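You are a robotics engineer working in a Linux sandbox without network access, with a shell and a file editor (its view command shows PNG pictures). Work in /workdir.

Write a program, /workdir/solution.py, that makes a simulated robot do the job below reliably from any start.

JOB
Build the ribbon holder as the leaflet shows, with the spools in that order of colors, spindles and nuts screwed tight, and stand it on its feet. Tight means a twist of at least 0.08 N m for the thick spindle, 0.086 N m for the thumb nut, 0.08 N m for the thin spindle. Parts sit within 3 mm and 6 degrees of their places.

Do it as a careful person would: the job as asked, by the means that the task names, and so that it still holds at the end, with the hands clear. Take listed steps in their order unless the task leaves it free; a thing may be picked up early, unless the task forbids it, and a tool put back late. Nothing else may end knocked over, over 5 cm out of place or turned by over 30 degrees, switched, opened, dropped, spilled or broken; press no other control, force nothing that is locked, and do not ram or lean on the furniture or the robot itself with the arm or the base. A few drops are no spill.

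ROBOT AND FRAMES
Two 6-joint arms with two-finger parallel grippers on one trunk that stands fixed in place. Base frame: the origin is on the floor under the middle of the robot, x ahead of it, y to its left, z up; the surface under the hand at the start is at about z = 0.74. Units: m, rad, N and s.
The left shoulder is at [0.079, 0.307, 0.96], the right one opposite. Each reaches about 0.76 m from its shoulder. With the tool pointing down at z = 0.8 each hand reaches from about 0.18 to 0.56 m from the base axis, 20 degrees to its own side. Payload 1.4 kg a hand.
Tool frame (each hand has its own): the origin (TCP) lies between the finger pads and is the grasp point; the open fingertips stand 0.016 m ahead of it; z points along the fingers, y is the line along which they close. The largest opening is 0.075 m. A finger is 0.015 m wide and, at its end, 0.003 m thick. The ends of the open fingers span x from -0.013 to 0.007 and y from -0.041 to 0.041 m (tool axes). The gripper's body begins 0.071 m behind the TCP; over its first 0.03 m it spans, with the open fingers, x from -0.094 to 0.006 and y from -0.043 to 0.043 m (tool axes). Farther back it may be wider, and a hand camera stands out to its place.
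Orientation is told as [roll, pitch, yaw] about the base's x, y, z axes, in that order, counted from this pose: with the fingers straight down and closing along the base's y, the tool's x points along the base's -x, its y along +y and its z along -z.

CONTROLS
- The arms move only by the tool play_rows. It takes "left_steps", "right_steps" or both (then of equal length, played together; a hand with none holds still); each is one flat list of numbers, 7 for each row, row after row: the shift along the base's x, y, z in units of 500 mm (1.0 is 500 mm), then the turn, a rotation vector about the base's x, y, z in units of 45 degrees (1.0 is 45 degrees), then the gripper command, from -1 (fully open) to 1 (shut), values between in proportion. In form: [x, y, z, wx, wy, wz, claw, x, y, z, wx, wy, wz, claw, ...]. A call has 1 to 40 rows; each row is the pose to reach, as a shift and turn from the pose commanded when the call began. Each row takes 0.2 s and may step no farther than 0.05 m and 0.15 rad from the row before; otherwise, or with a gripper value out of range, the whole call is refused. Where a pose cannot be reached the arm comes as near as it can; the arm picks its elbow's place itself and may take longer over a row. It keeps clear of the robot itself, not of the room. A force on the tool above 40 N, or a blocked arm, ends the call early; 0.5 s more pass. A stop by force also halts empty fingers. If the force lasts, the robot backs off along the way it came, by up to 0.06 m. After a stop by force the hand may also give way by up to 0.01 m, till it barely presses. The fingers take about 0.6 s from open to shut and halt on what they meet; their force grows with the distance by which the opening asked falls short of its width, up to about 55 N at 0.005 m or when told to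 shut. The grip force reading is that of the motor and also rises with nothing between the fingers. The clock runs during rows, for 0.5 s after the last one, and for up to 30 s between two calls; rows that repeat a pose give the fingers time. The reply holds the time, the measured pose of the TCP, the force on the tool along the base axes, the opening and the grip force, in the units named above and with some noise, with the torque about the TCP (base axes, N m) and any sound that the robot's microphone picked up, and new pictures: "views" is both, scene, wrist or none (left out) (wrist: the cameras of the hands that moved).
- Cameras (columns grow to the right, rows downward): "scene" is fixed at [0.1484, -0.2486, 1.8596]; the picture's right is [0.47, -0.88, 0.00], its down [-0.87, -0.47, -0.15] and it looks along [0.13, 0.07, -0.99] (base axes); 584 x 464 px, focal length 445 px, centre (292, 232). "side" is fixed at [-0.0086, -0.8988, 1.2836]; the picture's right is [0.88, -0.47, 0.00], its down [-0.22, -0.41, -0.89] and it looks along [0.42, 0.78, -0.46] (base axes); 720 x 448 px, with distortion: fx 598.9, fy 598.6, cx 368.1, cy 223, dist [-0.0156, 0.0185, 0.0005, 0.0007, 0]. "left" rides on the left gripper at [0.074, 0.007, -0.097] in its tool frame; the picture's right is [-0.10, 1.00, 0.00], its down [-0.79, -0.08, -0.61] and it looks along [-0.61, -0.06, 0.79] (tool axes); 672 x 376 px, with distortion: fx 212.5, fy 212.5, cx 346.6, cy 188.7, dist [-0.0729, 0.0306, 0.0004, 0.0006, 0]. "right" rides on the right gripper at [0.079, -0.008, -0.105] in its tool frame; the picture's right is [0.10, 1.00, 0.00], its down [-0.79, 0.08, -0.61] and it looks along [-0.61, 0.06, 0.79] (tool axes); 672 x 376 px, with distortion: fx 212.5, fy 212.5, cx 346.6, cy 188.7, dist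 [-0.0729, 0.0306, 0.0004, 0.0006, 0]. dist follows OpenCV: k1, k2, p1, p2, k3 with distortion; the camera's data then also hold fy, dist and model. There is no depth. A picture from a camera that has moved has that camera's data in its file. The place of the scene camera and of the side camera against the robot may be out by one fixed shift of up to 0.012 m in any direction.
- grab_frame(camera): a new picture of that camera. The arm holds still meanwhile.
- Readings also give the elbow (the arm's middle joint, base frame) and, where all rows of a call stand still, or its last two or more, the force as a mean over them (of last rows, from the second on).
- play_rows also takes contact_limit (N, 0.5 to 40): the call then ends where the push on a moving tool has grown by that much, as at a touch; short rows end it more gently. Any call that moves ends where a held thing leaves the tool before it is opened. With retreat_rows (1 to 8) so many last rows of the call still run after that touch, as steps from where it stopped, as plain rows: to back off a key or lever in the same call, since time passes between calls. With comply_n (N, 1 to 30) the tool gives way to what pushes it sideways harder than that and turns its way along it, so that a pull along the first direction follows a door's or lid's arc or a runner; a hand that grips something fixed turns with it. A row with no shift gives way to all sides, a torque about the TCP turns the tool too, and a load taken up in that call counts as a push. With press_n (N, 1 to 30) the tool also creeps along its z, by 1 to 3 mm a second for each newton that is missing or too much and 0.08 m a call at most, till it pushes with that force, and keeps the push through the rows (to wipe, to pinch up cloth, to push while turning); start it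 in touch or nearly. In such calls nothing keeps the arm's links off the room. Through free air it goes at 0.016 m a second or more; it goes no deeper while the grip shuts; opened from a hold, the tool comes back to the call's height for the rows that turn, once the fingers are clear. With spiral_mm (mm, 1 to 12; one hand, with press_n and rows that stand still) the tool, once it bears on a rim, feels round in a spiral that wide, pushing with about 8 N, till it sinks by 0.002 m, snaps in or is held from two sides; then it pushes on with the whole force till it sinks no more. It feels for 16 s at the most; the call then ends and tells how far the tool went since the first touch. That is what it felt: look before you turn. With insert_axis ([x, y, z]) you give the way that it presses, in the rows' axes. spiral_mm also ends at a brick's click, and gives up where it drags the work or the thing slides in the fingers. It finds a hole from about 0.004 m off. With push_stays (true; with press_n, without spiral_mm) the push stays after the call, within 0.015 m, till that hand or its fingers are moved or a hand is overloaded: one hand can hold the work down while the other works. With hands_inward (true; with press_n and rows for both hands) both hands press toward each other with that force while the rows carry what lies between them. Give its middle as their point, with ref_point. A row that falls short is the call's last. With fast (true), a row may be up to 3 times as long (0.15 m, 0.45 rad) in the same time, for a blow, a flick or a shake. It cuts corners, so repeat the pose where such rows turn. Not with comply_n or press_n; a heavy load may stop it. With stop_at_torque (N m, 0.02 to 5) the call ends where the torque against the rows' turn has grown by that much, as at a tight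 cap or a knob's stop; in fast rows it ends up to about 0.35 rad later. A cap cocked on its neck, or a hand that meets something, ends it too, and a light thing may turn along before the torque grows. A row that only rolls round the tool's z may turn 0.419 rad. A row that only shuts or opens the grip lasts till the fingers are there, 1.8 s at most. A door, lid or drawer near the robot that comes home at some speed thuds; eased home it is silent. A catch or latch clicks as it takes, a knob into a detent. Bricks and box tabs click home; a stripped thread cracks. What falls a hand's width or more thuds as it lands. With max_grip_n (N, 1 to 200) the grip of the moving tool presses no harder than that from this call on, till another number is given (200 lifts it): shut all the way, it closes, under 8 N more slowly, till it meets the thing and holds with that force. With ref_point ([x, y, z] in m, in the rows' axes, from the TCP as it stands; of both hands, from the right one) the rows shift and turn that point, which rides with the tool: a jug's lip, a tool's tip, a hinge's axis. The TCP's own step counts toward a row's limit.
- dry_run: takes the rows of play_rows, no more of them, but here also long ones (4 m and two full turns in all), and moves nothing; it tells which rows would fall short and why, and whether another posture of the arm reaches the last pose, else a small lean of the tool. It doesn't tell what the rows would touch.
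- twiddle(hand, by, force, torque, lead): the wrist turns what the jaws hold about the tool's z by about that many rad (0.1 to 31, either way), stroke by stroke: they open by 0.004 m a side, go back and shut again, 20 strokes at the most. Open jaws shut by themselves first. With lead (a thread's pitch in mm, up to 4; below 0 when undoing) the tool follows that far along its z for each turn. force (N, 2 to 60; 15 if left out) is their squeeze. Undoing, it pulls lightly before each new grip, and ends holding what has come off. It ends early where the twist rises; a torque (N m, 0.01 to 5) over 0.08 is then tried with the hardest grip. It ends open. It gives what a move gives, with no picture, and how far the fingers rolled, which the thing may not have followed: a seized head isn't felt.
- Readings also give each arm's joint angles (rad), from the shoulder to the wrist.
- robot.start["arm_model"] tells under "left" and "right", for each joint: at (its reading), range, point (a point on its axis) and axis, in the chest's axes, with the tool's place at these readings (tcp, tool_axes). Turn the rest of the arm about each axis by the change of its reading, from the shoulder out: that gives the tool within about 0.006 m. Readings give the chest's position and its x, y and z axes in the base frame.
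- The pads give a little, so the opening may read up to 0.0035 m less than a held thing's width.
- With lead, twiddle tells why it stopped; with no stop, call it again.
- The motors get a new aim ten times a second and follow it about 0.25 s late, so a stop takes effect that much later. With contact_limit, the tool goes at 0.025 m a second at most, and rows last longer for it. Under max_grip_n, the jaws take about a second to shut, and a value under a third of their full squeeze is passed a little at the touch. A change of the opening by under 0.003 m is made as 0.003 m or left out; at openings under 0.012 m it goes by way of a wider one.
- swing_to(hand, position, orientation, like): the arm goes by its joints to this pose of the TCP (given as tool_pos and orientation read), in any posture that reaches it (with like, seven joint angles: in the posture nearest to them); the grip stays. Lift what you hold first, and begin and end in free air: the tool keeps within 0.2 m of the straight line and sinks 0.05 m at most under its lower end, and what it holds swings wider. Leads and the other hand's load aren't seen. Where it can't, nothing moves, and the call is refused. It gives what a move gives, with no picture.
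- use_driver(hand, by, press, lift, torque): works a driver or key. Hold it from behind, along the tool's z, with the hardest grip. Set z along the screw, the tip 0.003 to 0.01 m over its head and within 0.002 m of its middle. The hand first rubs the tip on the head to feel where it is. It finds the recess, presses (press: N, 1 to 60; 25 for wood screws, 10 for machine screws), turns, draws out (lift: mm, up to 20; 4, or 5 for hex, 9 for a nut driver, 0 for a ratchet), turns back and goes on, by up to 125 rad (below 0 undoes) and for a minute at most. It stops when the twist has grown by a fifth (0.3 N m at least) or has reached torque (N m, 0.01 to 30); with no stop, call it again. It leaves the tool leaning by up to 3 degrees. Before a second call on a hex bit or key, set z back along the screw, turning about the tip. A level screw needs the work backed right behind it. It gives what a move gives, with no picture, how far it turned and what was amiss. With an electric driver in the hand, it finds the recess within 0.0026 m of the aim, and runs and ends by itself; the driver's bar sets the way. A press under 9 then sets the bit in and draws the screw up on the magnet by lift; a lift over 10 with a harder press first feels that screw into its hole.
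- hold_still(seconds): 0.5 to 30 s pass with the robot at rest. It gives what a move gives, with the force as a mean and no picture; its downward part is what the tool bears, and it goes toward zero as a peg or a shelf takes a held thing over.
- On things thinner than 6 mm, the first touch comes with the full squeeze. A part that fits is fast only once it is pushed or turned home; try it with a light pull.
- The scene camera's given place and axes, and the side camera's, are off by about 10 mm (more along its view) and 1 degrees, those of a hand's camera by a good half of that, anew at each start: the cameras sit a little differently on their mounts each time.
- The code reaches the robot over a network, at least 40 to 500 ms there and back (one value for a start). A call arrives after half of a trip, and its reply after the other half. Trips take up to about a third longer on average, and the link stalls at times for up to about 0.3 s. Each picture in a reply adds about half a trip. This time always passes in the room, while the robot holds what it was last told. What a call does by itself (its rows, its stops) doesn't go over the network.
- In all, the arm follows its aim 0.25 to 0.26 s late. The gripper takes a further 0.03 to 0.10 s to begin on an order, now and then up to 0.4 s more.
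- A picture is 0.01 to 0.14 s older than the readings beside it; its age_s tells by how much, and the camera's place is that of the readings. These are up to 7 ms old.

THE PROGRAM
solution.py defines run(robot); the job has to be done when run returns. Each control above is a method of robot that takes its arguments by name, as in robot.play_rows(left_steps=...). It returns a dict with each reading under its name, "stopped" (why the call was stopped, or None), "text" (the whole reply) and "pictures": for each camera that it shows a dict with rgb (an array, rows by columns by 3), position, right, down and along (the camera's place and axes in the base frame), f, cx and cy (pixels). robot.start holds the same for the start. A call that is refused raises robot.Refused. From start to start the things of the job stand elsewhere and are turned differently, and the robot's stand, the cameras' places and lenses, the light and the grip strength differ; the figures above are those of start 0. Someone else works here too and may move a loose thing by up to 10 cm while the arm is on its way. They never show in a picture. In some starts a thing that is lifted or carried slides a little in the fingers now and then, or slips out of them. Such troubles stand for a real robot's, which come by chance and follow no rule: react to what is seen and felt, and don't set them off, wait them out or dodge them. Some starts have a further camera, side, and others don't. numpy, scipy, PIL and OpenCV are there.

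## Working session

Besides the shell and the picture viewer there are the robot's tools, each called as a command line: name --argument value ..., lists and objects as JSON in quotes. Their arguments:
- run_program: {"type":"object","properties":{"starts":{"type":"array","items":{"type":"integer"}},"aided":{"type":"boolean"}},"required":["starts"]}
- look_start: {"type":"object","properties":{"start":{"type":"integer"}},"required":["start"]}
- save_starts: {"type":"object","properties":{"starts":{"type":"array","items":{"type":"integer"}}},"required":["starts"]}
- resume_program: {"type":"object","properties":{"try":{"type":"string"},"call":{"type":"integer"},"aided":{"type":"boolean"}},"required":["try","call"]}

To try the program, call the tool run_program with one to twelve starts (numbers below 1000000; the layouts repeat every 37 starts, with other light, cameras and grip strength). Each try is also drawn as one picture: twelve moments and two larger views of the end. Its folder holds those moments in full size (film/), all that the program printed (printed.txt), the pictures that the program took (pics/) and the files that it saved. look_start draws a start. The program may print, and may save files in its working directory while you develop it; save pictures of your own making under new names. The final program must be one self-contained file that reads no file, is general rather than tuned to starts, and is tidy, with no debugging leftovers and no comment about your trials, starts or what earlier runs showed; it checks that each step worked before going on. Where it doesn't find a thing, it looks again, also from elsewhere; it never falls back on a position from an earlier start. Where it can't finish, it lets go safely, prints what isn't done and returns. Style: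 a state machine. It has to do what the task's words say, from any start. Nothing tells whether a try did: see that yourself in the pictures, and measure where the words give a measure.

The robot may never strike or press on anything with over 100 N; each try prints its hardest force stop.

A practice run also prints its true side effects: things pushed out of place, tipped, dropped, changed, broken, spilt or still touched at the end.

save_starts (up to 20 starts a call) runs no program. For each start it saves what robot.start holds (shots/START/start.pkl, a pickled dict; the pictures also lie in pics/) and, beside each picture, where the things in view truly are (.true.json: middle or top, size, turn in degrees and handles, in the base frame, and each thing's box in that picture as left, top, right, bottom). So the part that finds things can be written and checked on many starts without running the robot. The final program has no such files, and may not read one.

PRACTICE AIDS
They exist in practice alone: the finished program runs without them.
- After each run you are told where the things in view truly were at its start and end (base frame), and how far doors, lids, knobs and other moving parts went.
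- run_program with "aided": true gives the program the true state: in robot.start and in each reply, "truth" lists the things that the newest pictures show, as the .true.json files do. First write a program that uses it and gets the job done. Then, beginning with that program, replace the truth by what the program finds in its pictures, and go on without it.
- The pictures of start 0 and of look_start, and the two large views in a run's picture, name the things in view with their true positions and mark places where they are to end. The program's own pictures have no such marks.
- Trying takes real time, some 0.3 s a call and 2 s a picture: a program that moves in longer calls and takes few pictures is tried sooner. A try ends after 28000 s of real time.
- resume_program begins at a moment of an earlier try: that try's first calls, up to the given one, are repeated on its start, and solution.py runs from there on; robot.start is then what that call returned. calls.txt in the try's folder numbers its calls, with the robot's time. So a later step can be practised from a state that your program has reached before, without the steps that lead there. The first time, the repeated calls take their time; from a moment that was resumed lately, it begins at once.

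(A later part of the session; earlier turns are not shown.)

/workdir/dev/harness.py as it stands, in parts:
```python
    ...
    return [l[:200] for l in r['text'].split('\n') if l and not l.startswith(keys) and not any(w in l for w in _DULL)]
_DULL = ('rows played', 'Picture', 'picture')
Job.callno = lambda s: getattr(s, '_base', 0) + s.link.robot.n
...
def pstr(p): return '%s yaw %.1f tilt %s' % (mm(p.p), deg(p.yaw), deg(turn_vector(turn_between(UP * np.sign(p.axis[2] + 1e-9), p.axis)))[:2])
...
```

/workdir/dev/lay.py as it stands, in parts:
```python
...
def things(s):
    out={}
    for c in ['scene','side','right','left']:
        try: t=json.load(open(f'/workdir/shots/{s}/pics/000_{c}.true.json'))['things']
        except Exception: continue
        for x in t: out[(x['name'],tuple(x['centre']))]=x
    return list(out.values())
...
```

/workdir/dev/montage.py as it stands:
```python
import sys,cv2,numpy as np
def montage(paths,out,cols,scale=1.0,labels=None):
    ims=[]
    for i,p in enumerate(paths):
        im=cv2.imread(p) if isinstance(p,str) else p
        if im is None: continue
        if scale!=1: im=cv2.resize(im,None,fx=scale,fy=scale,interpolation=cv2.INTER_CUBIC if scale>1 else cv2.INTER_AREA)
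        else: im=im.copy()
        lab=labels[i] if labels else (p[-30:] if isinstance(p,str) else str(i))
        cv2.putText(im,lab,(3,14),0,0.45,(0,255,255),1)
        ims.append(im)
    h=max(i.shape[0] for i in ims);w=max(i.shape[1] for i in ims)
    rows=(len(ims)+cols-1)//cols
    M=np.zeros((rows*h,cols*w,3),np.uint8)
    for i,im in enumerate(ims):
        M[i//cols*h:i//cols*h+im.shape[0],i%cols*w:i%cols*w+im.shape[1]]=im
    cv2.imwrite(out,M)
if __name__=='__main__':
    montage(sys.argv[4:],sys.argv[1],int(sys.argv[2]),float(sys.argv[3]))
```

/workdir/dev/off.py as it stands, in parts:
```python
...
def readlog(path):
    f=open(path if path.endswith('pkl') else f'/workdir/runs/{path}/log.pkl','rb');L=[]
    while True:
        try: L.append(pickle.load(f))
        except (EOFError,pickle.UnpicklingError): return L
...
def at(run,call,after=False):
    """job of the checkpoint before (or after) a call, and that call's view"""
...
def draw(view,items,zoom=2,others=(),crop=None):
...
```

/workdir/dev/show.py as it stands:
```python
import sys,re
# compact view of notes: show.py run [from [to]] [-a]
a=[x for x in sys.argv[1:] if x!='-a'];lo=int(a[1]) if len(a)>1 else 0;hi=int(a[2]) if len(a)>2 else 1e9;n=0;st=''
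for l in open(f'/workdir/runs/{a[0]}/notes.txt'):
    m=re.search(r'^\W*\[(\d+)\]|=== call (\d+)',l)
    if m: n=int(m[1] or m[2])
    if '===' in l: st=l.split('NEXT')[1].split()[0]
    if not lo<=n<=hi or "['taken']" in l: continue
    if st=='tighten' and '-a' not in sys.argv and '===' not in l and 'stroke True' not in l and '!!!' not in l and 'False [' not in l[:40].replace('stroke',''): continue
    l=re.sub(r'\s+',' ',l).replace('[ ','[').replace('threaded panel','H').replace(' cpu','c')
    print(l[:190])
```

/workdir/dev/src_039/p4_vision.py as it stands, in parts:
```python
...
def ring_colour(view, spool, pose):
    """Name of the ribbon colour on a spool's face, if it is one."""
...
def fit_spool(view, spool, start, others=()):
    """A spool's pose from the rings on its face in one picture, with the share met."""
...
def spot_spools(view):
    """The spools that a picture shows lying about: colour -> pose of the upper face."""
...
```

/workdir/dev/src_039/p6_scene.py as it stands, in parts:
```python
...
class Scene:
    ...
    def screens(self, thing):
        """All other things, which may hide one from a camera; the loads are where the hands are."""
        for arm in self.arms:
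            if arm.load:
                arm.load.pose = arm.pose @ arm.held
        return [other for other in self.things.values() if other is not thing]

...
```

```bash
cd /workdir; cat src/p8c_hands.py
```

```text
# ---------------------------------------------------------------------------
# Handling things
# ---------------------------------------------------------------------------

LIGHT_GRIP, FIRM_GRIP = 25, 55
ROLL, PRESS = 1.9, 0.032


def likeliest_spot(misses, capture=0.001):
    """Where best to try for a hole next, counted from where it was seen, after misses at some spots."""
    spots = grid(0.0005, 0.005, 0.005)
    near = np.exp(-0.5 * (cdist(spots, np.reshape(misses, (-1, 3))) / capture) ** 2)
    chances = np.exp(-0.5 * (spots ** 2).sum(1) / 0.0016 ** 2) * (1 - 0.8 * near).prod(1)
    return spots[chances.argmax()]


class Hands:
    """The skills of which the steps of the job are made.

    `drift` is how far beside its aim the right hand's load has lately come down.
    """

    def __init__(self, scene, eyes):
        self.scene, self.eyes = scene, eyes
        self.left, self.right = scene.arms
        self.spots_tried = collections.defaultdict(list)
        self.drift = np.zeros(3)

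    @property
    def holder(self):
        return self.scene.things[HOLDER]

    def withdraw(self, arm, distance=0.045, direction=None):
        """Draws a hand straight back, or along a direction, as far as it can reach."""
        pose = arm.pose
        direction = -pose.axis if direction is None else direction
        rows = [arm.solve(pose.shifted(part * direction))
                for part in np.linspace(0, distance, 2 + int(distance / 0.012))[1:]]
        arm.shake([row for row in rows if joint_room(row) > -0.05] or rows[:1], fading=3)

    def pick(self, arm, thing, leans):
        """Takes up a round thing, after a last look at it from just above."""
        self.scene.make_way(arm)
        seen = False
        for _ in range(5):
            grasp = grasp_for(self.scene, arm, thing, leans, steady=seen)
            if grasp is None:
                raise Trouble(f"the {arm.hand} hand can't get at the {thing.name}")
            above = grasp.pose.backed(0.055)
            if seen and span(above.p - arm.pose.p) < 0.015 and angle_between(
                    above.R[:, 1], arm.pose.R[:, 1]) < 0.3:
                break
            arm.set_opening(thing.width + 2 * FINGER_ROOM)
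            seen = self.eyes.locate(thing, self.scene.view_from(arm, above))
            if not seen:
                self.eyes.find(thing)
                self.scene.make_way(arm)
        else:
            raise Trouble(f"the {thing.name} is not where it seemed to be")
        self.take(arm, thing, grasp.pose, grasp.held, 0.055)
        self.withdraw(arm, 0.03)

    def take(self, arm, thing, pose, held, distance):
        """Goes in along the fingers, from some distance, and grips a thing."""
        arm.shake(arm.line(pose.backed(distance), 0.01)[:-1]
                  + [arm.solve(pose.backed(part)) for part in np.linspace(distance, 0, 8)])
        if np.linalg.norm(arm.pose.p - pose.p) > 0.0025:
            arm.slide(pose)
        arm.grip(thing, LIGHT_GRIP if thing.name in SPOOLS else FIRM_GRIP)
        arm.take_up(thing, held.shifted(arm.pose.inverse()(pose.p) * (1, 0, 1)))

    def hoist(self, arm, height):
        """Lifts an arm's load by a small height; returns how much higher it had to aim."""
        start = arm.pose
        for rise in height + np.array([0.003, 0.009, 0.015]):
            arm.slide(start.shifted(rise * UP), fading=3, free=False)
            if arm.pose.p[2] - start.p[2] > height:
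                break
        return rise

    def put_aside(self, arm, holder_goal=None):
        """Sets an arm's load down at a free place on the board, as nearly level as may be."""
        thing, held = arm.load, arm.held
        opening = min(WIDEST, thing.width + 2 * FINGER_ROOM)
        places = free_places(self.scene, arm, holder_goal)
        for tilt in np.sign(held.axis[0]) * np.array([0.0, 0.3, *NUT_TILTS[1:3] * (thing.name in NUTS)]):
            for place in places[:150]:
                level = resting(self.scene, thing, place.p, about(1, -tilt)).p[2]
                stance = best_stance(self.scene, arm, Pose((*place.p[:2], level + 0.001)),
                                     [held.turned(about(1, tilt))], opening, but=[thing])
                if stance:
                    self.scene.travel(arm, stance.pose.backed(0.02).shifted(0.015 * UP))
                    arm.slide(stance.pose, 0.007, fading=6, free=False)
                    arm.let_go(FINGER_ROOM)
                    axes = thing.pose.R if abs(tilt) > 0.5 else np.eye(3)
                    thing.pose = resting(self.scene, thing, middle_of(thing), axes)
                    self.withdraw(arm)
                    return
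        raise Trouble(f"there is no free place for the {thing.name}")

    def put_back(self, arm):
        """Returns an arm's load to where it was taken from."""
        pose = arm.origin @ arm.held.inverse()
        self.scene.travel(arm, pose.shifted(0.025 * UP))
        arm.slide(pose, 0.004, fading=6, free=False)
        arm.let_go(FINGER_ROOM)
        self.withdraw(arm)

    def lift_clear(self):
        """Lifts the right hand's load off the holder."""
        arm, height = self.right, 0.03
        if arm.load.name in SPOOLS:
            height = BOARD + PANEL + BODY + STUD + 0.016 + arm.load.height - (arm.pose @ arm.held).p[2]
        self.withdraw(arm, max(0.01, height), UP)

    def come_to_rest(self, arm):
        """Stops an arm pressing, and notes where its load may lie if it is gone."""
        if arm.load and not arm.holds(arm.load):
            thing, arm.load = arm.load, None
            pose = arm.pose @ arm.held
            if thing is self.holder:
                thing.pose = settled(pose)
            elif thing.name in LOOSE:
                thing.pose = resting(self.scene, thing, pose.p, np.eye(3))
            else:
                thing.pose = arm.origin
        if np.linalg.norm(arm.aim.p - read_pose(arm.link.reply, arm.hand).p) > 0.01:
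            arm.relax()

    def free(self, arm):
        """Leaves a hand empty and clear of things, whatever it was doing."""
        if arm.load:
            self.put_back(arm)
        elif self.scene.clearance(arm, arm.joints) < 0.02:
            if arm.claw > 0.99 and arm.opening > 0.002:
                arm.set_opening(arm.opening + 2 * FINGER_ROOM)
            self.withdraw(arm)

    def relocate(self, thing, holder_goal=None, bias=0.3):
        """Moves a loose part, if a hand can get at it, to where it is out of the way and handy.

        `bias` is how much worse the right hand's grasp may be than the left one's.
        """
        grasps = {arm: grasp_for(self.scene, arm, thing, ANY_LEAN) for arm in self.scene.arms}
        if any(grasps.values()):
            arm = min(filter(grasps.get, grasps), key=lambda arm: grasps[arm].cost + bias * (arm is self.left))
            self.pick(arm, thing, ANY_LEAN)
            self.put_aside(arm, holder_goal)
        elif min(span(thing.pose.p - root) for root in ROOT.values()) > 0.5:
            self.rake(thing)
        else:
            self.eyes.find(thing)

    def rake(self, thing):
        """Draws a loose part that is out of reach nearer, with shut fingers laid on it."""
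        self.eyes.find(thing)
        arm = min(self.scene.arms, key=lambda arm: span(thing.pose.p - ROOT[arm.hand]))
        away = thing.pose.p - ROOT[arm.hand]
        helds = [in_fingers(-0.003, lean).turned(about(2, roll), PAD)
                 for lean in (0.75, 0.9, 1.05) for roll in (-math.pi / 2, math.pi / 2)]
        others = self.scene.standing(thing)
        goals = [thing.pose.shifted(-max(0.03, span(away) - 0.59) / math.cos(aside) * heading(bearing(away) + aside))
                 for aside in (0, 0.3, -0.3, 0.6, -0.6)]
        goals.sort(key=lambda goal: -min([thing.width] + [
            gap_to(other, np.linspace(thing.pose.p, goal.p, 5) - 0.01 * UP) for other in others]))
        for goal in goals:
            stance = self.slide_stance(arm, thing, goal, helds, (0, 0, 0), 0.0)
            if stance:
                self.drag(arm, thing, goal, stance, 0.0)
                return
        raise Trouble(f"neither hand can get at the {thing.name}")

    def fetch(self, thing, leans):
        """Takes a round part into the right hand, by way of nearer places if need be."""
        for attempt in range(5):
            if thing.name not in LOOSE or grasp_for(self.scene, self.right, thing, leans):
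                break
            between = [other for other in self.scene.standing(thing) if other.name in LOOSE
                       and 0.46 < span(other.pose.p - ROOT["right"]) < span(thing.pose.p - ROOT["right"])]
            if attempt > 1 and between:
                self.relocate(min(between, key=lambda other: abs(other.pose.p[1])), bias=2.0)
            self.relocate(thing, bias=2.0 if attempt else 0.3)
        self.pick(self.right, thing, leans)

    def arrange(self, unfitness, yaws=(0.0,)):
        """Brings the holder to a place on the board that suits the next step."""
        seen = False
        for _ in range(12):
            goal, in_way = plan_slide(self.scene, self.holder, unfitness, yaws)
            if goal is None:
                return
            if not seen:
                self.eyes.find(self.holder)
                seen = True
            elif in_way:
                for thing in in_way:
                    self.relocate(thing, goal)
                seen = False
            else:
                self.shift_holder(goal)
                self.eyes.find(self.holder)
        raise Trouble("the holder won't go to its place")

    def slide_stance(self, arm, thing, goal, helds, spot, opening):
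        """The best stance at a spot of a thing that stays in reach all the way to a goal."""
        moves = [pose @ thing.pose.inverse() for pose in track(thing.pose, goal, 0.04)]

        def way(pose):
            return [move @ pose for move in moves] + [
                end.shifted(0.03 * UP) for end in (pose, moves[-1] @ pose)]

        return best_stance(self.scene, arm, thing.pose @ Pose(spot), helds, opening, way, [thing])

    def drag(self, arm, thing, goal, stance, opening):
        """Slides a thing along with the fingertips pressed on it."""
        shift = (goal.p - thing.pose.p) * (1, 1, 0)
        self.scene.make_way(arm)
        arm.set_opening(opening)
        self.scene.travel(arm, stance.pose.shifted(0.03 * UP))
        arm.slide(stance.pose.shifted(0.008 * UP), 0.008, fading=5)
        pressing = stance.pose.shifted(-0.021 * UP)
        stopped = arm.play(arm.line(pressing, 0.003))
        aimed = moved = np.zeros(3)
        for _ in range(4):
            if stopped or span(shift - moved) < 0.006 or span(aimed - moved) > 0.06:
                break
            leg = np.linspace(aimed, aimed + shift - moved, 2 + int(span(shift - moved) / 0.01))
            stopped = arm.sweep([pressing.shifted(step) for step in leg])
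            aimed, moved = leg[-1], (arm.pose.p - stance.pose.p) * (1, 1, 0)
        thing.pose = thing.pose.shifted(moved)
        arm.relax()
        self.withdraw(arm, 0.04, UP)
        if stopped:
            raise Trouble(f"the {thing.name} didn't slide: {stopped}")

    def shift_holder(self, goal):
        """Moves the holder to a goal, or as far toward it as a hand can take it in one go."""
        holder, leans = self.holder, FORWARD_LEAN[:4] if self.holder.handles else FORWARD_LEAN
        helds = [in_fingers(0.003, lean) for lean in leans]
        spots = {(*HOLE[name], level): width for name, (level, width) in holder.handles.items()}
        for arm, part in itertools.product((self.right, self.left), (1.0, 0.7, 0.45)):
            stop = holder.pose.toward(goal, part)
            choices = [(self.slide_stance(arm, holder, stop, helds, spot, width + 0.024), width)
                       for spot, width in (spots or {(-0.003, 0, 0): 0.026}).items()]
            if any(stance for stance, _ in choices):
                stance, holder.width = min((choice for choice in choices if choice[0]),
                                           key=lambda choice: choice[0].cost)
                (self.lead if spots else self.drag)(arm, holder, stop, stance, holder.width + 0.024)
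                return
        raise Trouble("the holder is out of reach")

    def lead(self, arm, holder, goal, stance, opening):
        """Carries the holder, just clear of the board, by a spindle's stud or nut."""
        here = holder.pose
        self.scene.make_way(arm)
        arm.set_opening(opening)
        self.scene.travel(arm, stance.pose.backed(0.035))
        self.take(arm, holder, stance.pose, stance.pose.inverse() @ here, 0.035)
        rise = self.hoist(arm, 0.005)
        poses = [pose.shifted(rise * UP) @ arm.held.inverse() for pose in track(here, goal)]
        stopped = arm.sweep(poses)
        if stopped:
            raise Trouble(f"the holder didn't come along: {stopped}")
        arm.slide(poses[-1].shifted(-(rise + 0.002) * UP), fading=6, free=False)
        arm.let_go(0.012)
        holder.pose = settled(holder.pose)
        self.withdraw(arm, 0.035)

    def holds_askew(self):
        """Whether the right hand has a nut too far off its own axis to turn it."""
        return self.right.load.name in NUTS and angle_between(self.right.held.axis, -UP) > 0.15

    def line_up(self, seat, plan, rise):
        """Brings the right hand's load to some height over its seat on the holder.

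        `plan` picks a tool pose for the seat's pose. Returns that pose, as
        corrected by a look at the load and the holder. The look is taken from
        a little to the side, where the two don't overlap in the picture.
        """
        arm, name = self.right, self.right.load.name
        for _ in range(3):
            before = self.holder.pose
            pose = plan(before @ seat)
            placed = before.inverse() @ pose @ arm.held
            aside = 0.038 * unit(pose.R[:, 0] * (1, 1, 0))
            if name in HOLE:
                aside = (HOLE[name][0] + 0.068) * before.R[:, 0]
            view = self.scene.view_from(arm, pose.shifted(rise * UP - aside))
            self.eyes.gauge(arm, view)
            if self.holds_askew():
                raise Trouble(f"the {name} sits askew in the fingers")
            if not self.eyes.locate(self.holder, view):
                self.eyes.find(self.holder)
                self.scene.make_way(arm)
                continue
            goal = self.holder.pose @ placed @ arm.held.inverse()
            if span(goal.p - pose.p) < 0.015 and np.linalg.norm(turn_vector(goal.R @ pose.R.T)) < 0.1:
                arm.settle(goal.shifted(rise * self.holder.pose.axis))
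                return goal
        raise Trouble(f"the {name} can't be lined up with its place")

    def sink(self, touch, depth):
        """Lowers the load to some depth past a pose; returns how far past it the hand has got."""
        arm, up = self.right, self.holder.pose.axis
        hover = touch.shifted(0.006 * up)
        if (arm.pose.p - hover.p) @ up < -0.002:
            arm.shake(arm.line(arm.pose.shifted(0.005 * up), 0.005) + [arm.solve(hover)], fading=6)
        else:
            arm.slide(hover, fading=6)
        if (arm.pose.p - hover.p) @ up > 0.007:
            raise Trouble(f"the {arm.load.name} met something above its place")
        arm.slide(touch.shifted(-depth * up), 0.003, fading=6, free=False)
        return float((touch.p - arm.pose.p) @ up)

    def peck(self, touch, spot, depth, least=math.inf):
        """Sets the load down at a spot, counted from a pose; returns how far it sank and where.

        Only what sinks less than `least` has come down unguided, and shows the drift.
        """
        arm = self.right
        sunk, tip = self.sink(touch.shifted(spot - self.drift), depth), arm.held(arm.load.bottom)
        landed = (arm.pose(tip) - touch(tip)) * (1, 1, 0)
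        if sunk < least:
            self.drift = (self.drift + 0.5 * (landed - spot)).clip(-0.004, 0.004)
        return sunk, landed

    def feel_rim(self, touch, depth):
        """Corrects the pose at which the load bears on a rim, by setting it down beside the hole.

        What a picture has wrong in height, it has wrong along its line of sight.
        """
        arm = self.right
        sunk, _ = self.peck(touch, 0.005 * touch.R[:, 1] * (1, 1, 0), depth)
        sight = touch.R @ (arm.held(arm.load.bottom) - arm.mount.p)
        return touch.shifted(-sunk * sight / (sight @ self.holder.pose.axis))

    def feel_in(self, touch, depth, least):
        """Lowers the load at spot after spot, until it sinks past a rim; returns that spot."""
        tried = self.spots_tried[self.right.load.name]
        for _ in range(10):
            sunk, landed = self.peck(touch, likeliest_spot(tried), depth, least)
            if sunk > least:
                return landed
            tried.append(landed)
        del tried[:-3]
        raise Trouble(f"the {self.right.load.name} didn't go into its place")

    def set_on(self, touch, depth):
        """Sets the load down on a hole that can't be felt, where it is likeliest; returns that spot."""
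        tried = self.spots_tried[self.right.load.name]
        spot = likeliest_spot(tried, 0.0018)
        for _ in range(5):
            if span(self.peck(touch, spot, depth)[1] - spot) < 0.0012:
                break
        tried.append(spot)
        return spot

    def find_studs(self, studs, eye):
        """Sets the plain panel on the studs' tips again and again, until they go into its holes.

        `studs` is the frame of the tips as seen from `eye`, where the left
        hand's camera stays. Returns the pose to which the panel was last sent.
        """
        arm, tried = self.right, self.spots_tried["plain panel"]
        goal, spot = studs @ Pose((0, 0, PANEL)), np.zeros(3)
        for attempt in range(6):
            touch = goal @ arm.held.inverse()
            if self.sink(touch, 0.011) > 0.001:
                arm.slide(touch.shifted(-0.021 * UP), fading=6, free=False)
            holes = self.eyes.watch(arm, self.left.look())(HOLES - PANEL * UP)
            sights = studs(HOLES) - eye
            if (holes - studs(HOLES))[:, 2].max() < -0.005:
                return goal
            tips = eye + sights * ((holes - eye)[:, 2] / sights[:, 2])[:, None]
            landed = (holes - tips).mean(0)
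            twist = wrap(bearing(holes[1] - holes[0]) - bearing(tips[1] - tips[0]))
            if abs(twist) < 0.015:
                tried.append(landed)
            gain, last, spot = 0.6 if attempt else 0.9, spot, likeliest_spot(tried)
            goal = goal.turned(about(2, -gain * twist)).shifted(spot - last + gain * (last - landed))
        del tried[:-3]
        raise Trouble("the plain panel didn't go over the studs")

    def stroke(self, seat, press, **options):
        """Turns what the right hand grips clockwise, as far as the wrist goes.

        The hand presses by aiming some way below the seat. Tells whether the
        turn was stopped.
        """
        arm = self.right
        poses = orbit(arm, seat.shifted(-press * seat.axis), arm.held, arm.joints[5], ROLL, 0.13)
        return bool(arm.sweep(poses, **options))

    def ease(self, seat, **options):
        """Takes the press off the part that the right hand grips."""
        arm = self.right
        pose = orbit(arm, seat, arm.held, arm.joints[5], ROLL, 1.0)[0]
        arm.slide(pose, 0.015, fading=2, free=False, **options)

    def regrip(self, part, seat):
        """Takes the right hand back round a part, for the next stroke."""
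        arm = self.right
        arm.set_opening(part.width + 2 * FINGER_ROOM)
        if arm.sweep(orbit(arm, seat, arm.held, arm.joints[5], -ROLL, 0.3), fast=True):
            raise Trouble("the hand met something as it turned back")
        arm.grip(part, FIRM_GRIP)
```

```bash
cd /workdir/dev; sed -i "s/or \"\['taken'\]\" in l: continue/or \"['taken']\" in l or re.search(r\"SAYS \\\\['stops so far[^']*'(, 'taken')?\\\\]\",l) or \"['taken', 'stops\" in l: continue/" show.py; sed -i "s/_DULL = ('rows played',/_DULL = ('stops so far', 'rows played',/" harness.py; python3 show.py 039_start119 139 310 | cut -c1-170 | head -70; echo ...; python3 show.py 039_start119 715 790 | cut -c1-170 | head -40
```

```text
 [139] dragged H [374.1 -58. 761. ] yaw -10.2 tilt [0. 0.] guess [376.4 -57. 761.3] yaw -10.2 tilt [0. 0.1] 
 [142] locate r H True [421.8 -30.9 762.4] yaw -16.3 tilt [0. 0.] 0.07/148 0.10/148 0.96/152 
=== call 142 time 454.1c 91 NEXT gather ['thick'] 
 [146] locate l pink False [656.9 302.8 768.8] yaw -0.1 tilt [-1.8 1.2] 
 [149] locate l pink True [655.9 303.1 769. ] yaw 0.0 tilt [0. 0.] 
 [152] locate l pink False [655.9 303.1 769. ] yaw 0.0 tilt [0. 0.] 
 [155] locate l pink True [656. 303.4 769. ] yaw 0.0 tilt [0. 0.] 
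 [158] locate l pink False [656. 303.4 769. ] yaw 0.0 tilt [0. 0.] 
 [161] locate l pink True [656.1 303.9 769. ] yaw 0.0 tilt [0. 0.] 
 [164] locate l pink False [656.1 303.9 769. ] yaw 0.0 tilt [0. 0.] 
 [167] locate l pink True [655.8 304.6 769. ] yaw 0.0 tilt [0. 0.] 
 [170] locate l pink False [655.8 304.6 769. ] yaw 0.0 tilt [0. 0.] 
 [173] locate l pink True [655.9 306.1 769. ] yaw 0.0 tilt [0. 0.] 
!!! [173] TROUBLE gather ['thick'] the pink is not where it seemed to be 
=== call 173 time 518.4c 97 NEXT recover ['thick'] 
=== call 173 time 518.4c 97 NEXT place_holder ['thick'] 
=== call 173 time 518.4c 97 NEXT gather ['thick'] 
 [176] locate l pink False [655.9 306.1 769. ] yaw 0.0 tilt [0. 0.] 
 [179] locate l pink True [655.2 305.3 769. ] yaw 0.0 tilt [0. 0.] 
 [182] locate l pink False [655.2 305.3 769. ] yaw 0.0 tilt [0. 0.] 
 [185] locate l pink True [657.1 304.9 769. ] yaw 0.0 tilt [0. 0.] 
 [188] locate l pink True [654.2 304.9 769. ] yaw 0.0 tilt [0. 0.] 
!!! [191] TROUBLE gather ['thick'] the fingers missed the pink 
=== call 191 time 557.7c 100 NEXT recover ['thick'] 
=== call 193 time 560.8c 100 NEXT place_holder ['thick'] 
=== call 193 time 560.8c 100 NEXT gather ['thick'] 
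 [196] locate l pink True [658.9 305.6 768.6] yaw 0.0 tilt [0. 0.] 
 [199] grip l pink t 576.6 [648.4 305.9 763.6] yaw 179.9 tilt [-0.1 -51.3] roll -1.1 aim-p [-0. 0.3 -0. ] open 48.6 F [-0.1 0.4 -0.3] Mz -0.02 
 [203] let go t 587.0 [455.5 117.1 771.5] yaw 179.4 tilt [0.4 -52.3] roll -22.5 aim-p [-0.1 -0.5 -6.5] open 67.5 F [-1.5 0.8 -1.2] Mz 0.04 
 [207] locate l teal True [683.1 140.6 768.4] yaw 0.0 tilt [0. 0.] 
 [209] grip l teal t 602.6 [672.9 139. 768.6] yaw 179.9 tilt [0.1 -51.2] roll -12.7 aim-p [0.6 0.7 0.7] open 47.6 F [0.9 -1. 0.5] Mz 0.02 
 [213] let go t 611.9 [560.5 9.3 783.2] yaw 105.7 tilt [-50.7 -13.6] roll 37.1 aim-p [-4. -0.3 -13.1] open 68.6 F [0.1 0.2 0.2] Mz -0.04 
 [218] locate r nut 1 True [488.8 -285.9 763.2] yaw 0.0 tilt [0. 0.] 0.94/64 1.00/64 0.95/59 
 [221] grip r nut 1 t 638.4 [487.2 -284.5 769.4] yaw 89.7 tilt [15. 0.3] roll 84.7 aim-p [0.5 -0.3 0.8] open 26.6 F [-0.8 -0.1 0.2] Mz 0.01 
 [225] let go t 645.2 [496.7 -288.4 778.3] yaw 90.4 tilt [14.7 -0.7] roll 84.0 aim-p [-4.9 2.1 -6. ] open 45.5 F [-0.9 0.7 0.5] Mz 0.0 
=== call 226 time 647.4c 109 NEXT take_part ['thick'] 
 [229] locate r thick True [423.6 -174.7 763. ] yaw 0.0 tilt [0. 0.5] 0.96/130 
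 [231] grip r thick t 659.6 [422.9 -172.3 861.6] yaw 90.2 tilt [-0.2 0.8] roll 106.9 aim-p [0.8 0.1 0.8] open 20.6 F [-0.6 -0.7 0.1] Mz 0.0 
=== call 232 time 661.6c 109 NEXT start_thread ['thick'] 
 [235] gauge thick [-1.2 1.1 98.5] axis [-0.0073 -0.0097 -0.9999] 0.90/102 0.90/102 
 [235] locate r H True [420.7 -30. 762.6] yaw -16.1 tilt [0.1 0. ] 0.97/120 
 [236] settled [-0.1 -0.8 -0.2] [-0.5 -0.1 -0.1] 
 [238] peck [-2.4 -4.4] sunk 1.3 landed [-1. -3.1] drift [0.7 0.7] 
 [240] peck [0. 0.] sunk 0.2 landed [1. 0.7] drift [1.3 1. ] 
 [242] peck [0. 0.] sunk 0.8 landed [-1. -1.7] drift [0.8 0.1] 
 [244] peck [0. 0.] sunk 0.8 landed [-0.9 -0. ] drift [0.3 0.1] 
 [245] stroke False t 706.9 [420.2 -64.7 868. ] yaw 104.0 tilt [0.3 1.7] roll 107.1 aim-p [-3.5 -4.3 -13.1] open 20.6 F [0.9 -0.5 3.9] Mz 0.06 
=== call 245 time 706.9c 110 NEXT try_thread ['thick'] 
 [247] lift 9.5 0.93/96 
 [248] locate r H True [421.7 -24.3 764.3] yaw -14.0 tilt [-0.4 0.5] 0.91/96 
=== call 248 time 714.8c 114 NEXT tighten ['thick'] 
!!! [298] TROUBLE tighten ['thick'] a pose was out of the right arm's reach 
=== call 298 time 849.3c 115 NEXT recover ['thick'] 
=== call 300 time 853.3c 115 NEXT check_part ['thick'] 
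 [304] locate r H True [466.1 4.7 761.4] yaw -39.6 tilt [0.3 0.2] 0.95/79 
 [304] height thick 1.1 0.79/131 
!!! [304] TROUBLE check_part ['thick'] the thick is not home 
=== call 304 time 860.1c 116 NEXT reach_thread ['thick'] 
 [309] grip r thick t 874.5 [449.6 -31. 862.8] yaw -27.7 tilt [0.5 0.3] roll -108.9 aim-p [0.1 -0.8 -0.2] open 20.6 F [-0.7 -0.6 0.5] Mz -0.02 
...
 [715] settled [-0.2 0.3 6.6] [0.4 -0.2 -0.4] 
 [717] peck [0. 0.] sunk 13.3 landed [-0.2 -1.2] drift [0.8 1.4] 
 [719] let go t 1931.4 [384.8 -16.2 830.2] yaw -30.2 tilt [-0. 0.3] roll -99.0 aim-p [-0.5 0.5 -0.3] open 67.5 F [0.2 0.1 0.8] Mz 0.01 
=== call 720 time 1934.2c 198 NEXT check_part ['red'] 
 [723] locate r H True [389.6 -54.4 762.2] yaw 179.6 tilt [0.1 0.3] 0.86/311 
 [723] height red -1.2 1.00/47 
=== call 723 time 1939.4c 198 NEXT place_holder ['yellow'] 
=== call 723 time 1939.4c 199 NEXT take_part ['yellow'] 
 [727] locate r yellow True [610.7 -316.5 782. ] yaw 0.0 tilt [0. 0.] 
!!! [727] TROUBLE take_part ['yellow'] the right hand can't get at the yellow 
=== call 727 time 1953.1c 202 NEXT recover ['yellow'] 
=== call 728 time 1955.4c 202 NEXT place_holder ['yellow'] 
=== call 728 time 1955.4c 202 NEXT take_part ['yellow'] 
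 [731] locate r yellow False [610.7 -316.5 782. ] yaw 0.0 tilt [0. 0.] 
 [733] locate r yellow True [610.3 -316.7 782. ] yaw 0.0 tilt [0. 0.] 
 [736] locate r yellow False [610.3 -316.7 782. ] yaw 0.0 tilt [0. 0.] 
 [738] locate r yellow True [610.6 -316.5 782. ] yaw 0.0 tilt [0. 0.] 
 [741] locate r yellow False [610.6 -316.5 782. ] yaw 0.0 tilt [0. 0.] 
 [743] locate r yellow True [610.2 -316.7 782. ] yaw 0.0 tilt [0. 0.] 
 [746] locate r yellow False [610.2 -316.7 782. ] yaw 0.0 tilt [0. 0.] 
 [748] locate r yellow True [610.9 -317.4 782. ] yaw 0.0 tilt [0. 0.] 
 [751] locate r yellow False [610.9 -317.4 782. ] yaw 0.0 tilt [0. 0.] 
 [753] locate r yellow True [609.9 -317.4 782. ] yaw 0.0 tilt [0. 0.] 
!!! [753] TROUBLE take_part ['yellow'] the yellow is not where it seemed to be 
=== call 753 time 2010.5c 209 NEXT recover ['yellow'] 
=== call 753 time 2010.5c 209 NEXT place_holder ['yellow'] 
=== call 753 time 2010.5c 209 NEXT take_part ['yellow'] 
 [756] locate r yellow True [610.9 -315.5 782. ] yaw 0.0 tilt [0. 0.] 
!!! [756] TROUBLE take_part ['yellow'] the right hand can't get at the yellow 
=== call 756 time 2016.0c 209 NEXT recover ['yellow'] 
=== call 756 time 2016.0c 209 NEXT place_holder ['yellow'] 
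=== call 756 time 2016.0c 210 NEXT take_part ['yellow'] 
 [759] locate r yellow False [610.9 -315.5 782. ] yaw 0.0 tilt [0. 0.] 
 [761] locate r yellow True [610.4 -317.2 782. ] yaw 0.0 tilt [0. 0.] 
 [764] locate r yellow False [610.4 -317.2 782. ] yaw 0.0 tilt [0. 0.] 
 [766] locate r yellow True [610.3 -317.6 782. ] yaw 0.0 tilt [0. 0.] 
 [769] locate r yellow False [610.3 -317.6 782. ] yaw 0.0 tilt [0. 0.] 
 [771] locate r yellow True [610.1 -316.9 782. ] yaw 0.0 tilt [0. 0.] 
 [774] locate r yellow False [610.1 -316.9 782. ] yaw 0.0 tilt [0. 0.] 
 [776] locate r yellow True [610.2 -315.2 782. ] yaw 0.0 tilt [0. 0.] 
```

```bash
cd /workdir; cat src/p6_scene.py
```

```text
# ---------------------------------------------------------------------------
# The scene, and ways through it
# ---------------------------------------------------------------------------

BOARD_HALF = np.array([0.19, 0.44])
RACK_X, RACK_Y, RACK_TOP = -0.125, {"thick": -0.26, "thin": -0.31, "rail": -0.36}, 0.014
ROOM = Thing("room", [box((-1, -2, 0), (2, 2, TABLE)), box((-0.3, -0.42, 0), (0.125, 0.42, 0.92)),
                      box((-0.1, -0.06, 0), (0.08, 0.06, 2))], pose=Pose())
# Within this space the robot may refuse a pose, to keep clear of itself.
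NEAR_BODY = box((-0.3, -0.55, 0), (0.17, 0.55, 1.04))


def make_board(pose):
    """The board with its two racks and, behind it, the space of the leaflet."""
    outline = [BOARD_HALF * signs for signs in ((-1, -1), (1, -1), (1, 1), (-1, 1))]
    board = Thing("board", [Plate(outline, TABLE - BOARD, 0)], pose=pose)
    board.plain_solids = [
        box((-0.142, -0.385, 0), (-0.108, -0.235, RACK_TOP)),
        box((-0.012, -0.355, 0), (0.022, -0.245, 0.017)),
        Solid([(x, y, z) for y in (-0.5, 0.5)
               for x, z in ((0.205, -0.01), (0.36, 0.25), (0.36, 0.8), (0.6, 0.8), (0.6, -0.01))])]
    return board


def arm_points(arm, joints, opening, laden=True):
    """Centres and radii of spheres that cover a hand, its load and its forearm."""
    joints = joints + joint_errors(arm.errors, joints)
    (_, elbow, wrist, hub, tcp), axes = chain(arm.hand, joints)
    tool = Pose(tcp, axes)
    skin = [hand_skin(opening)]
    if arm.load and laden:
        skin += [arm.held(solid.skin(0.01)) for solid in arm.load.all_solids]
    camera = arm.mount((0, 0, -0.008))
    groups = [(tool(np.vstack(skin)), 0.0), (tool([camera]), 0.024),
              (tool(np.linspace(camera, (-0.01, 0, -0.12), 4)), 0.015),
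              (np.linspace(tool((-0.044, 0, -0.12)), hub, 2), 0.045),
              (np.array([hub, wrist, hub + 0.04 * unit(wrist - elbow)]), 0.05),
              (np.linspace(wrist, elbow, 5), 0.045)]
    return (np.vstack([points for points, _ in groups]),
            np.concatenate([np.full(len(points), radius) for points, radius in groups]))


class Scene:
    """What is known of the things on the table."""

    def __init__(self, arms):
        self.arms, self.things, self.board = arms, {}, None

    @property
    def racks(self):
        return Thing("racks", self.board.plain_solids, pose=self.board.pose)

    def standing(self, *but):
        """The things that are neither in a hand nor excepted."""
        held = [arm.load for arm in self.arms]
        return [thing for thing in self.things.values() if thing not in but and thing not in held]

    def screens(self, thing):
        """All other things, which may hide one from a camera; the loads are where the hands are."""
        for arm in self.arms:
            if arm.load:
                arm.load.pose = arm.pose @ arm.held
        return [other for other in self.things.values() if other is not thing]

    def clearance(self, arm, joints, opening=None, but=(), wary=True):
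        """The least gap between an arm and anything else, counted up to 0.05 m.

        A rod in its rack topples at a touch, so a `wary` arm counts it as thicker.
        """
        opening = arm.opening if opening is None else opening
        points, radii = arm_points(arm, joints, opening, arm.load not in but)
        gap = 0.05
        low, high = points.min(0) - 0.1, points.max(0) + 0.1
        if points[points[:, 2] < 0.97, 0].min(initial=1) < 0.27:
            # The robot judges by its readings how near it is to itself.
            as_read = forward(arm.hand, joints) @ arm.true_pose(joints).inverse()
            berth = arm.berth + np.interp(points[:, 2], (0.775, 0.825), (0.002, 0.015))
            gap = min(gap, *((TRUNK.distance(each) - radii - berth).min() for each in (points, as_read(points))))
        fixtures = [thing for thing in (ROOM, self.board) if thing and thing not in but]
        for thing in fixtures + self.standing(*but):
            local = None
            for solid in thing.all_solids:
                middle = thing.pose(solid.middle)
                if np.linalg.norm(middle - middle.clip(low, high)) < solid.reach:
                    local = thing.pose.inverse()(points) if local is None else local
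                    gap = min(gap, (solid.distance(local) - radii).min() - 0.01 * (wary and thing.name in RACK_Y))
        for other in self.arms:
            if other not in (arm, *but) and np.linalg.norm(other.pose.p - points[0]) < 0.5:
                theirs, sizes = arm_points(other, other.joints, other.opening)
                mine, theirs = (np.vstack([np.column_stack(both)[:-16:6], np.column_stack(both)[-16:]])
                                for both in ((points, radii), (theirs, sizes)))
                gaps = cdist(mine[:, :3], theirs[:, :3]) - mine[:, 3:] - theirs[:, 3]
                gap = min(gap, gaps.min() - 0.005)
        return float(gap)

    def allows(self, arm, joints):
        points, radii = arm_points(arm, joints, WIDEST, False)
        return (NEAR_BODY.distance(points) > radii).all() or arm.is_allowed(joints)

    def route(self, arm, goal, but=()):
        """Stations of a clear way from where an arm is to some joint readings."""
        start = arm.aimed_joints
        ends = [(forward(arm.hand, end).p, self.clearance(arm, end, but=but)) for end in (start, goal)]

        def risk(first, second):
            """By how much a leg's gaps are less than wanted; near the ends, less is wanted."""
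            shortfall = 0.0
            for joints in arm.rows_to(first, second, 0.02):
                place, gap = forward(arm.hand, joints).p, self.clearance(arm, joints, but=but)
                wanted = min(room - 0.003 + 0.15 * max(0, np.linalg.norm(place - end) - 0.03)
                             for end, room in ends)
                if gap < min(0.007, wanted):
                    return math.inf
                shortfall = max(shortfall, min(0.025, wanted) - gap)
            return shortfall

        def escapes(joints):
            pose = forward(arm.hand, joints)
            raised = np.clip([inverse(arm.hand, pose.backed(back).shifted(rise * UP))
                              for back, rise in ((0, 0.04), (0, 0.09), (0, 0.15), (0.035, 0.02))],
                             LOWEST_JOINTS + 0.05, HIGHEST_JOINTS - 0.05)
            drawn_in = [np.array([joints[0], *(q + part * (RESTING - q))[1:4], *joints[4:]])
                        for q, part in ((raised[0], 0.4), (raised[1], 1.0))]
            return [joints, *raised, *drawn_in, drawn_in[1] * (1, 1, 1, 1, 0, 0)]

        nodes = escapes(start) + escapes(goal)[::-1]
        queue, done = [(0.0, [0], True)], set()
        while queue[0][0] < math.inf:
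            cost, path, checked = heapq.heappop(queue)
            if path[-1] in done:
                continue
            if not checked:
                heapq.heappush(queue, (cost + 150 * risk(nodes[path[-2]], nodes[path[-1]]), path, True))
            elif path[-1] == len(nodes) - 1:
                return [nodes[index] for index in path[1:]]
            else:
                done.add(path[-1])
                for index, node in enumerate(nodes):
                    step = np.linalg.norm((node - nodes[path[-1]]) * (1, 1, 1, 0.6, 0.6, 0.3))
                    heapq.heappush(queue, (cost + step + 0.05, path + [index], False))
        raise Trouble(f"there is no clear way for the {arm.hand} arm")

    def travel(self, arm, goal, but=()):
        """Takes an arm through free air to a pose or to joint readings."""
        joints = arm.solve(goal) if isinstance(goal, Pose) else goal
        arm.follow(self.route(arm, joints, but), 0.03 if arm.load else 0.04)

    def view_from(self, arm, goal):
        self.travel(arm, goal)
        arm.shake([arm.aimed_joints], views="wrist")
        return arm.look()

    def park(self, arm):
        parked = RESTING + (0.5 * np.sign(ROOT[arm.hand][1]), 0, 0, 0, 0, 0)
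        if np.abs(arm.joints - parked).max() > 0.1:
            self.travel(arm, parked)

    def make_way(self, arm):
        """Parks the other arm."""
        self.park(self.arms[1 - self.arms.index(arm)])

    def on_board(self, points, margin=0.0):
        return (np.abs(self.board.pose.inverse()(points)[..., :2]) < BOARD_HALF - margin).all()
```

View /workdir/runs/039_start119/film.png

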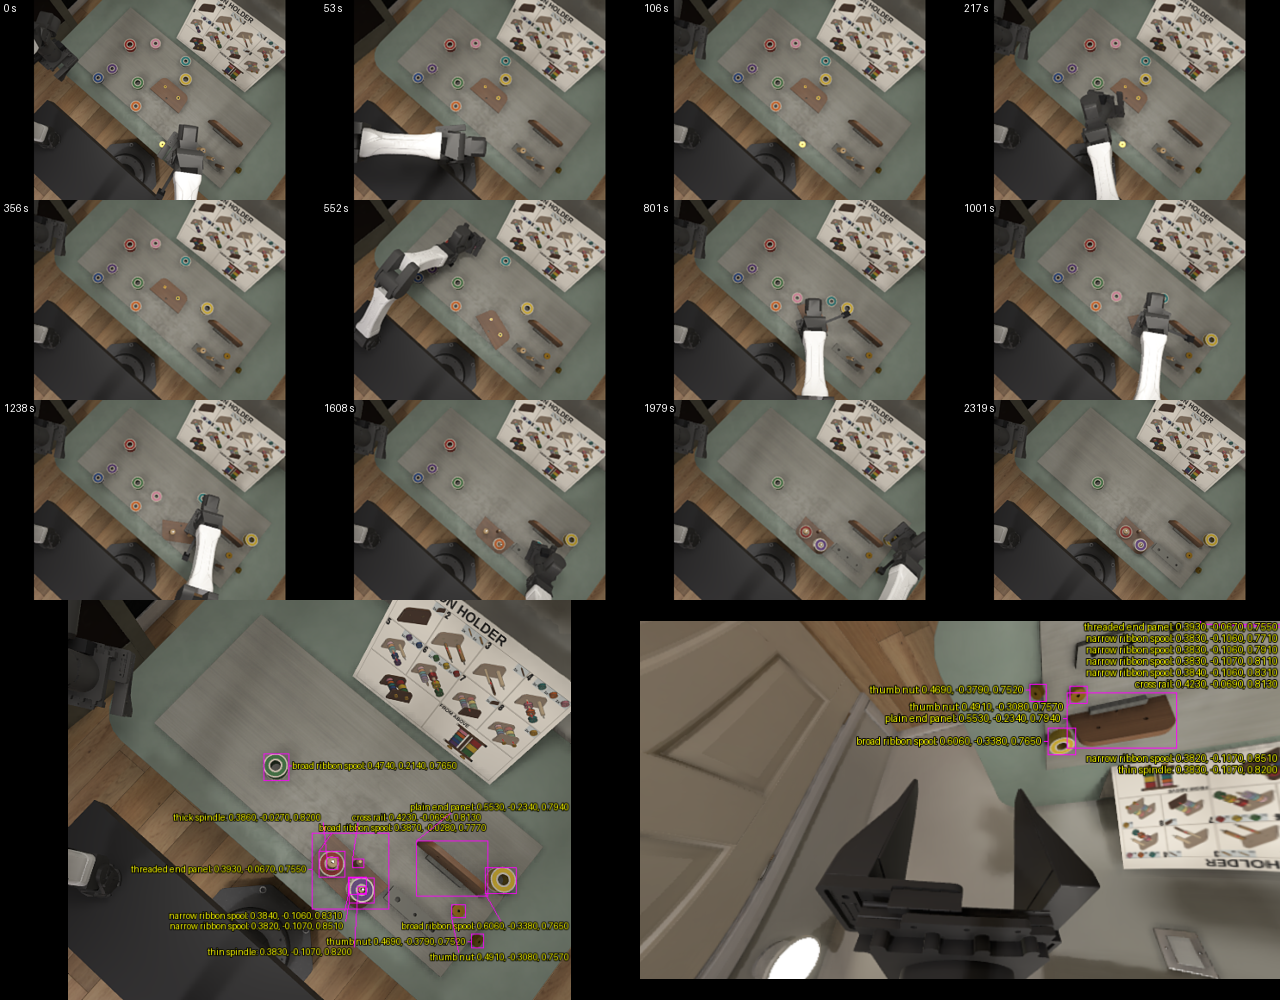

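```bash
cd /workdir/dev; python3 show.py 039_start119 310 420 | cut -c1-150 | grep -v "peck\|settled\|gauge" | head -50; cat > t.py <<'E'
from off import *
run='039_start119'
ims=[]
for c,n in ((146,'pink'),(731,'yellow')):
    job,v=at(run,c);t=job.things[n]
    pose,met=fit_spool(v,t,t.pose,job.scene.screens(t));print(c,met,ring_colour(v,t,pose),pstr(pose),list(spot_spools(v)))
    ims.append(draw(v,[(t,pose)],2,job.scene.screens(t)))
cv2.imwrite('/tmp/a.png',np.vstack([cv2.resize(i,None,fx=.7,fy=.7) for i in ims]))
L=readlog(run)
for c in range(70,81):
    n,k,r=L[c]
    print(c,n,[ (kk,len(vv)//7) for kk,vv in k.items() if 'steps' in kk],r.get('left_tool_pos'),r.get('left_orientation'),r.get('left_wrist_force'),np.round(r.get('left_joint angles',0),2),r.get('left_elbow'),(r.get('stopped')or'')[:30])
E
python3 t.py
```

```text
 [311] stroke False t 884.3 [445.5 -33.9 861.7] yaw 106.0 tilt [-0. 0.5] roll 107.3 aim-p [1.3 4. -14.9] open 20.3 F [2.3 0.2 5.7] Mz 0.14 
=== call 311 time 884.3c 116 NEXT try_thread ['thick'] 
 [313] lift None 0.09/116 
 [313] locate r H True [482.5 -40.4 765.6] yaw -103.5 tilt [0.5 -0.1] 0.16/103 0.16/105 0.89/117 
 [316] lift 11.9 0.89/132 
 [317] locate r H True [484.4 -39.6 761.8] yaw -102.9 tilt [0.5 -0. ] 0.85/114 
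=== call 317 time 909.0c 132 NEXT tighten ['thick'] 
 [322] stroke True t 918.0 [452.5 -53. 857.6] yaw -58.1 tilt [-2.3 -2.1] roll -79.2 aim-p [0. 0. 0.] open 20.6 F [3.4 2.2 2.1] Mz -0.11 
=== call 325 time 923.0c 133 NEXT check_part ['thick'] 
 [329] locate r H True [482.4 -62.8 761.9] yaw -126.8 tilt [0.1 0.1] 0.93/86 
 [329] height thick -1.7 0.81/96 
=== call 329 time 935.3c 134 NEXT place_holder ['thin'] 
 [332] locate r H True [482. -62.8 761.5] yaw -126.7 tilt [0.3 0.8] 0.84/192 
 [335] locate r yellow True [605.2 -107.8 781.5] yaw 0.0 tilt [0. 0.] 
 [338] locate r yellow False [605.2 -107.8 781.5] yaw 0.0 tilt [0. 0.] 
 [340] locate r yellow True [605.5 -108.2 781.9] yaw 0.0 tilt [0. 0.] 
 [343] locate r yellow True [605. -109.4 782. ] yaw 0.0 tilt [0. 0.] 
 [346] grip r yellow t 982.6 [598.8 -113.5 782.4] yaw -165.4 tilt [8.8 -33.6] roll 8.2 aim-p [-0.4 0.6 -0.5] open 53.6 F [-2.6 -0.9 -0.5] Mz 0.0 
 [350] let go t 992.1 [605.3 -309. 791.2] yaw 134.6 tilt [-24.7 -24.8] roll 47.4 aim-p [2.2 -0.6 -7.7] open 74.5 F [-4. -0.2 0.5] Mz 0.03 
 [354] locate r H True [482.6 -63.6 761.4] yaw -126.7 tilt [0.2 0.8] 0.96/57 1.00/38 0.85/192 
 [358] grip r H t 1014.9 [451.1 -48.4 886.2] yaw -36.6 tilt [0.3 1.1] roll -101.7 aim-p [-0.6 0.2 -0.9] open 4.6 F [-1.7 -1.4 -0.4] Mz -0.01 
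 [363] let go t 1024.6 [396.3 -36.9 886.5] yaw -53.9 tilt [0.8 0.2] roll -78.4 aim-p [-1.5 -2.2 -3.1] open 30.4 F [1. 0. 0.1] Mz -0.02 
 [364] led to [422.6 -63.6 761. ] yaw -143.9 tilt [-0. 0.] guess [418. -62.3 761. ] yaw -143.9 tilt [0. 0.] 
 [367] locate r H True [417.7 -61.7 762. ] yaw -143.9 tilt [0.4 0.7] 0.84/195 
=== call 367 time 1032.1c 142 NEXT take_part ['thin'] 
 [370] locate r thin True [425.3 -226.3 763. ] yaw 0.0 tilt [0.1 1. ] 0.72/123 0.70/123 
 [372] grip r thin t 1044.7 [429.5 -229.7 863.8] yaw -59.9 tilt [0.1 0.9] roll -98.8 aim-p [-0.7 0.4 -0.6] open 12.6 F [-0.7 -0.1 0.1] Mz -0.02 
=== call 373 time 1046.7c 144 NEXT start_thread ['thin'] 
 [375] locate r H True [417.4 -62.6 761.6] yaw -144.0 tilt [0.1 0.2] 0.90/119 
 [386] stroke False t 1089.8 [435.8 -95.5 867.6] yaw 99.2 tilt [-0. 0.6] roll 107.6 aim-p [-0.1 -0.3 -11.1] open 12.6 F [0.2 0. 4.4] Mz 0.06 
=== call 386 time 1089.8c 144 NEXT try_thread ['thin'] 
 [389] lift 11.0 0.84/180 
 [390] locate r H True [420. -63.9 762.1] yaw -145.6 tilt [0.1 0.9] 0.87/182 
=== call 390 time 1099.3c 148 NEXT tighten ['thin'] 
146 0.515625 None [658.6 303.6 769.4] yaw -0.3 tilt [-7.7  3.4] ['red']
731 0.8055555555555556 None [ 602.9 -307.9  788.1] yaw -0.0 tilt [-0.9  1.3] []
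70 play_rows [('right_steps', 6)] [0.3242, 0.4384, 1.0614] [0.005, -0.325, 0.485] [0.6, 0.3, 1.1] [-0.48  0.01  0.    1.48  1.32  1.58  0.  ] [0.0809, 0.3109, 1.2239] 
71 play_rows [('right_steps', 12)] [0.3242, 0.4384, 1.0615] [0.005, -0.326, 0.485] [1.3, 0.4, 0.6] [-0.48  0.01  0.    1.48  1.32  1.58  0.  ] [0.0809, 0.3109, 1.2239] 
72 play_rows [('right_steps', 15)] [0.3242, 0.4384, 1.0615] [0.005, -0.326, 0.485] [0.8, 0.3, 0.8] [-0.48  0.01  0.    1.48  1.32  1.58  0.  ] [0.0809, 0.3109, 1.2239] 
73 play_rows [('left_steps', 14)] [0.5795, 0.08, 0.8769] [-0.166, 0.049, 1.508] [-5.8, 1.5, -2.0] [0.32 1.16 0.   0.47 1.34 1.57 1.84] [0.3079, 0.2169, 1.0661] 
74 play_rows [('left_steps', 12)] [0.5788, 0.0798, 0.8234] [-0.106, 0.035, 1.546] [5.9, -2.3, -0.2] [0.33 1.25 0.   0.5  1.28 1.57 1.87] [0.316, 0.213, 1.0441] stopped in row 12 (left hand):
75 play_rows [('left_steps', 5)] [0.5782, 0.0789, 0.7987] [-0.089, 0.033, 1.545] [6.7, -2.6, -1.5] [0.33 1.29 0.   0.5  1.25 1.57 1.87] [0.3188, 0.212, 1.0329] stopped in row 5 (left hand): 
76 play_rows [('left_steps', 5)] [0.5804, 0.0782, 0.8116] [-0.103, 0.036, 1.546] [-7.0, 2.7, -1.5] [0.33 1.28 0.   0.47 1.28 1.57 1.87] [0.319, 0.212, 1.0349] 
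77 play_rows [('left_steps', 2)] [0.593, 0.0753, 0.8438] [-0.18, 0.061, 1.545] [-30.8, 9.9, -9.6] [0.32 1.22 0.   0.49 1.24 1.57 1.87] [0.314, 0.2139, 1.0508] 
78 play_rows [('left_steps', 12)] [0.5813, 0.079, 0.8229] [-0.119, 0.042, 1.546] [7.0, -1.8, -1.2] [0.33 1.24 0.   0.52 1.26 1.57 1.88] [0.3148, 0.2141, 1.0459] stopped in row 1 (left hand): 
79 play_rows [('left_steps', 5)] [0.5885, 0.0767, 0.8595] [-0.178, 0.061, 1.543] [-6.5, 3.1, -0.5] [0.32 1.18 0.   0.5  1.28 1.57 1.87] [0.311, 0.2151, 1.06] 
80 play_rows [('left_steps', 1)] [0.5642, 0.0852, 0.832] [-0.058, 0.022, 1.55] [6.9, -1.7, -1.8] [0.32 1.21 0.   0.54 1.33 1.57 1.87] [0.3129, 0.2151, 1.0538] 
```

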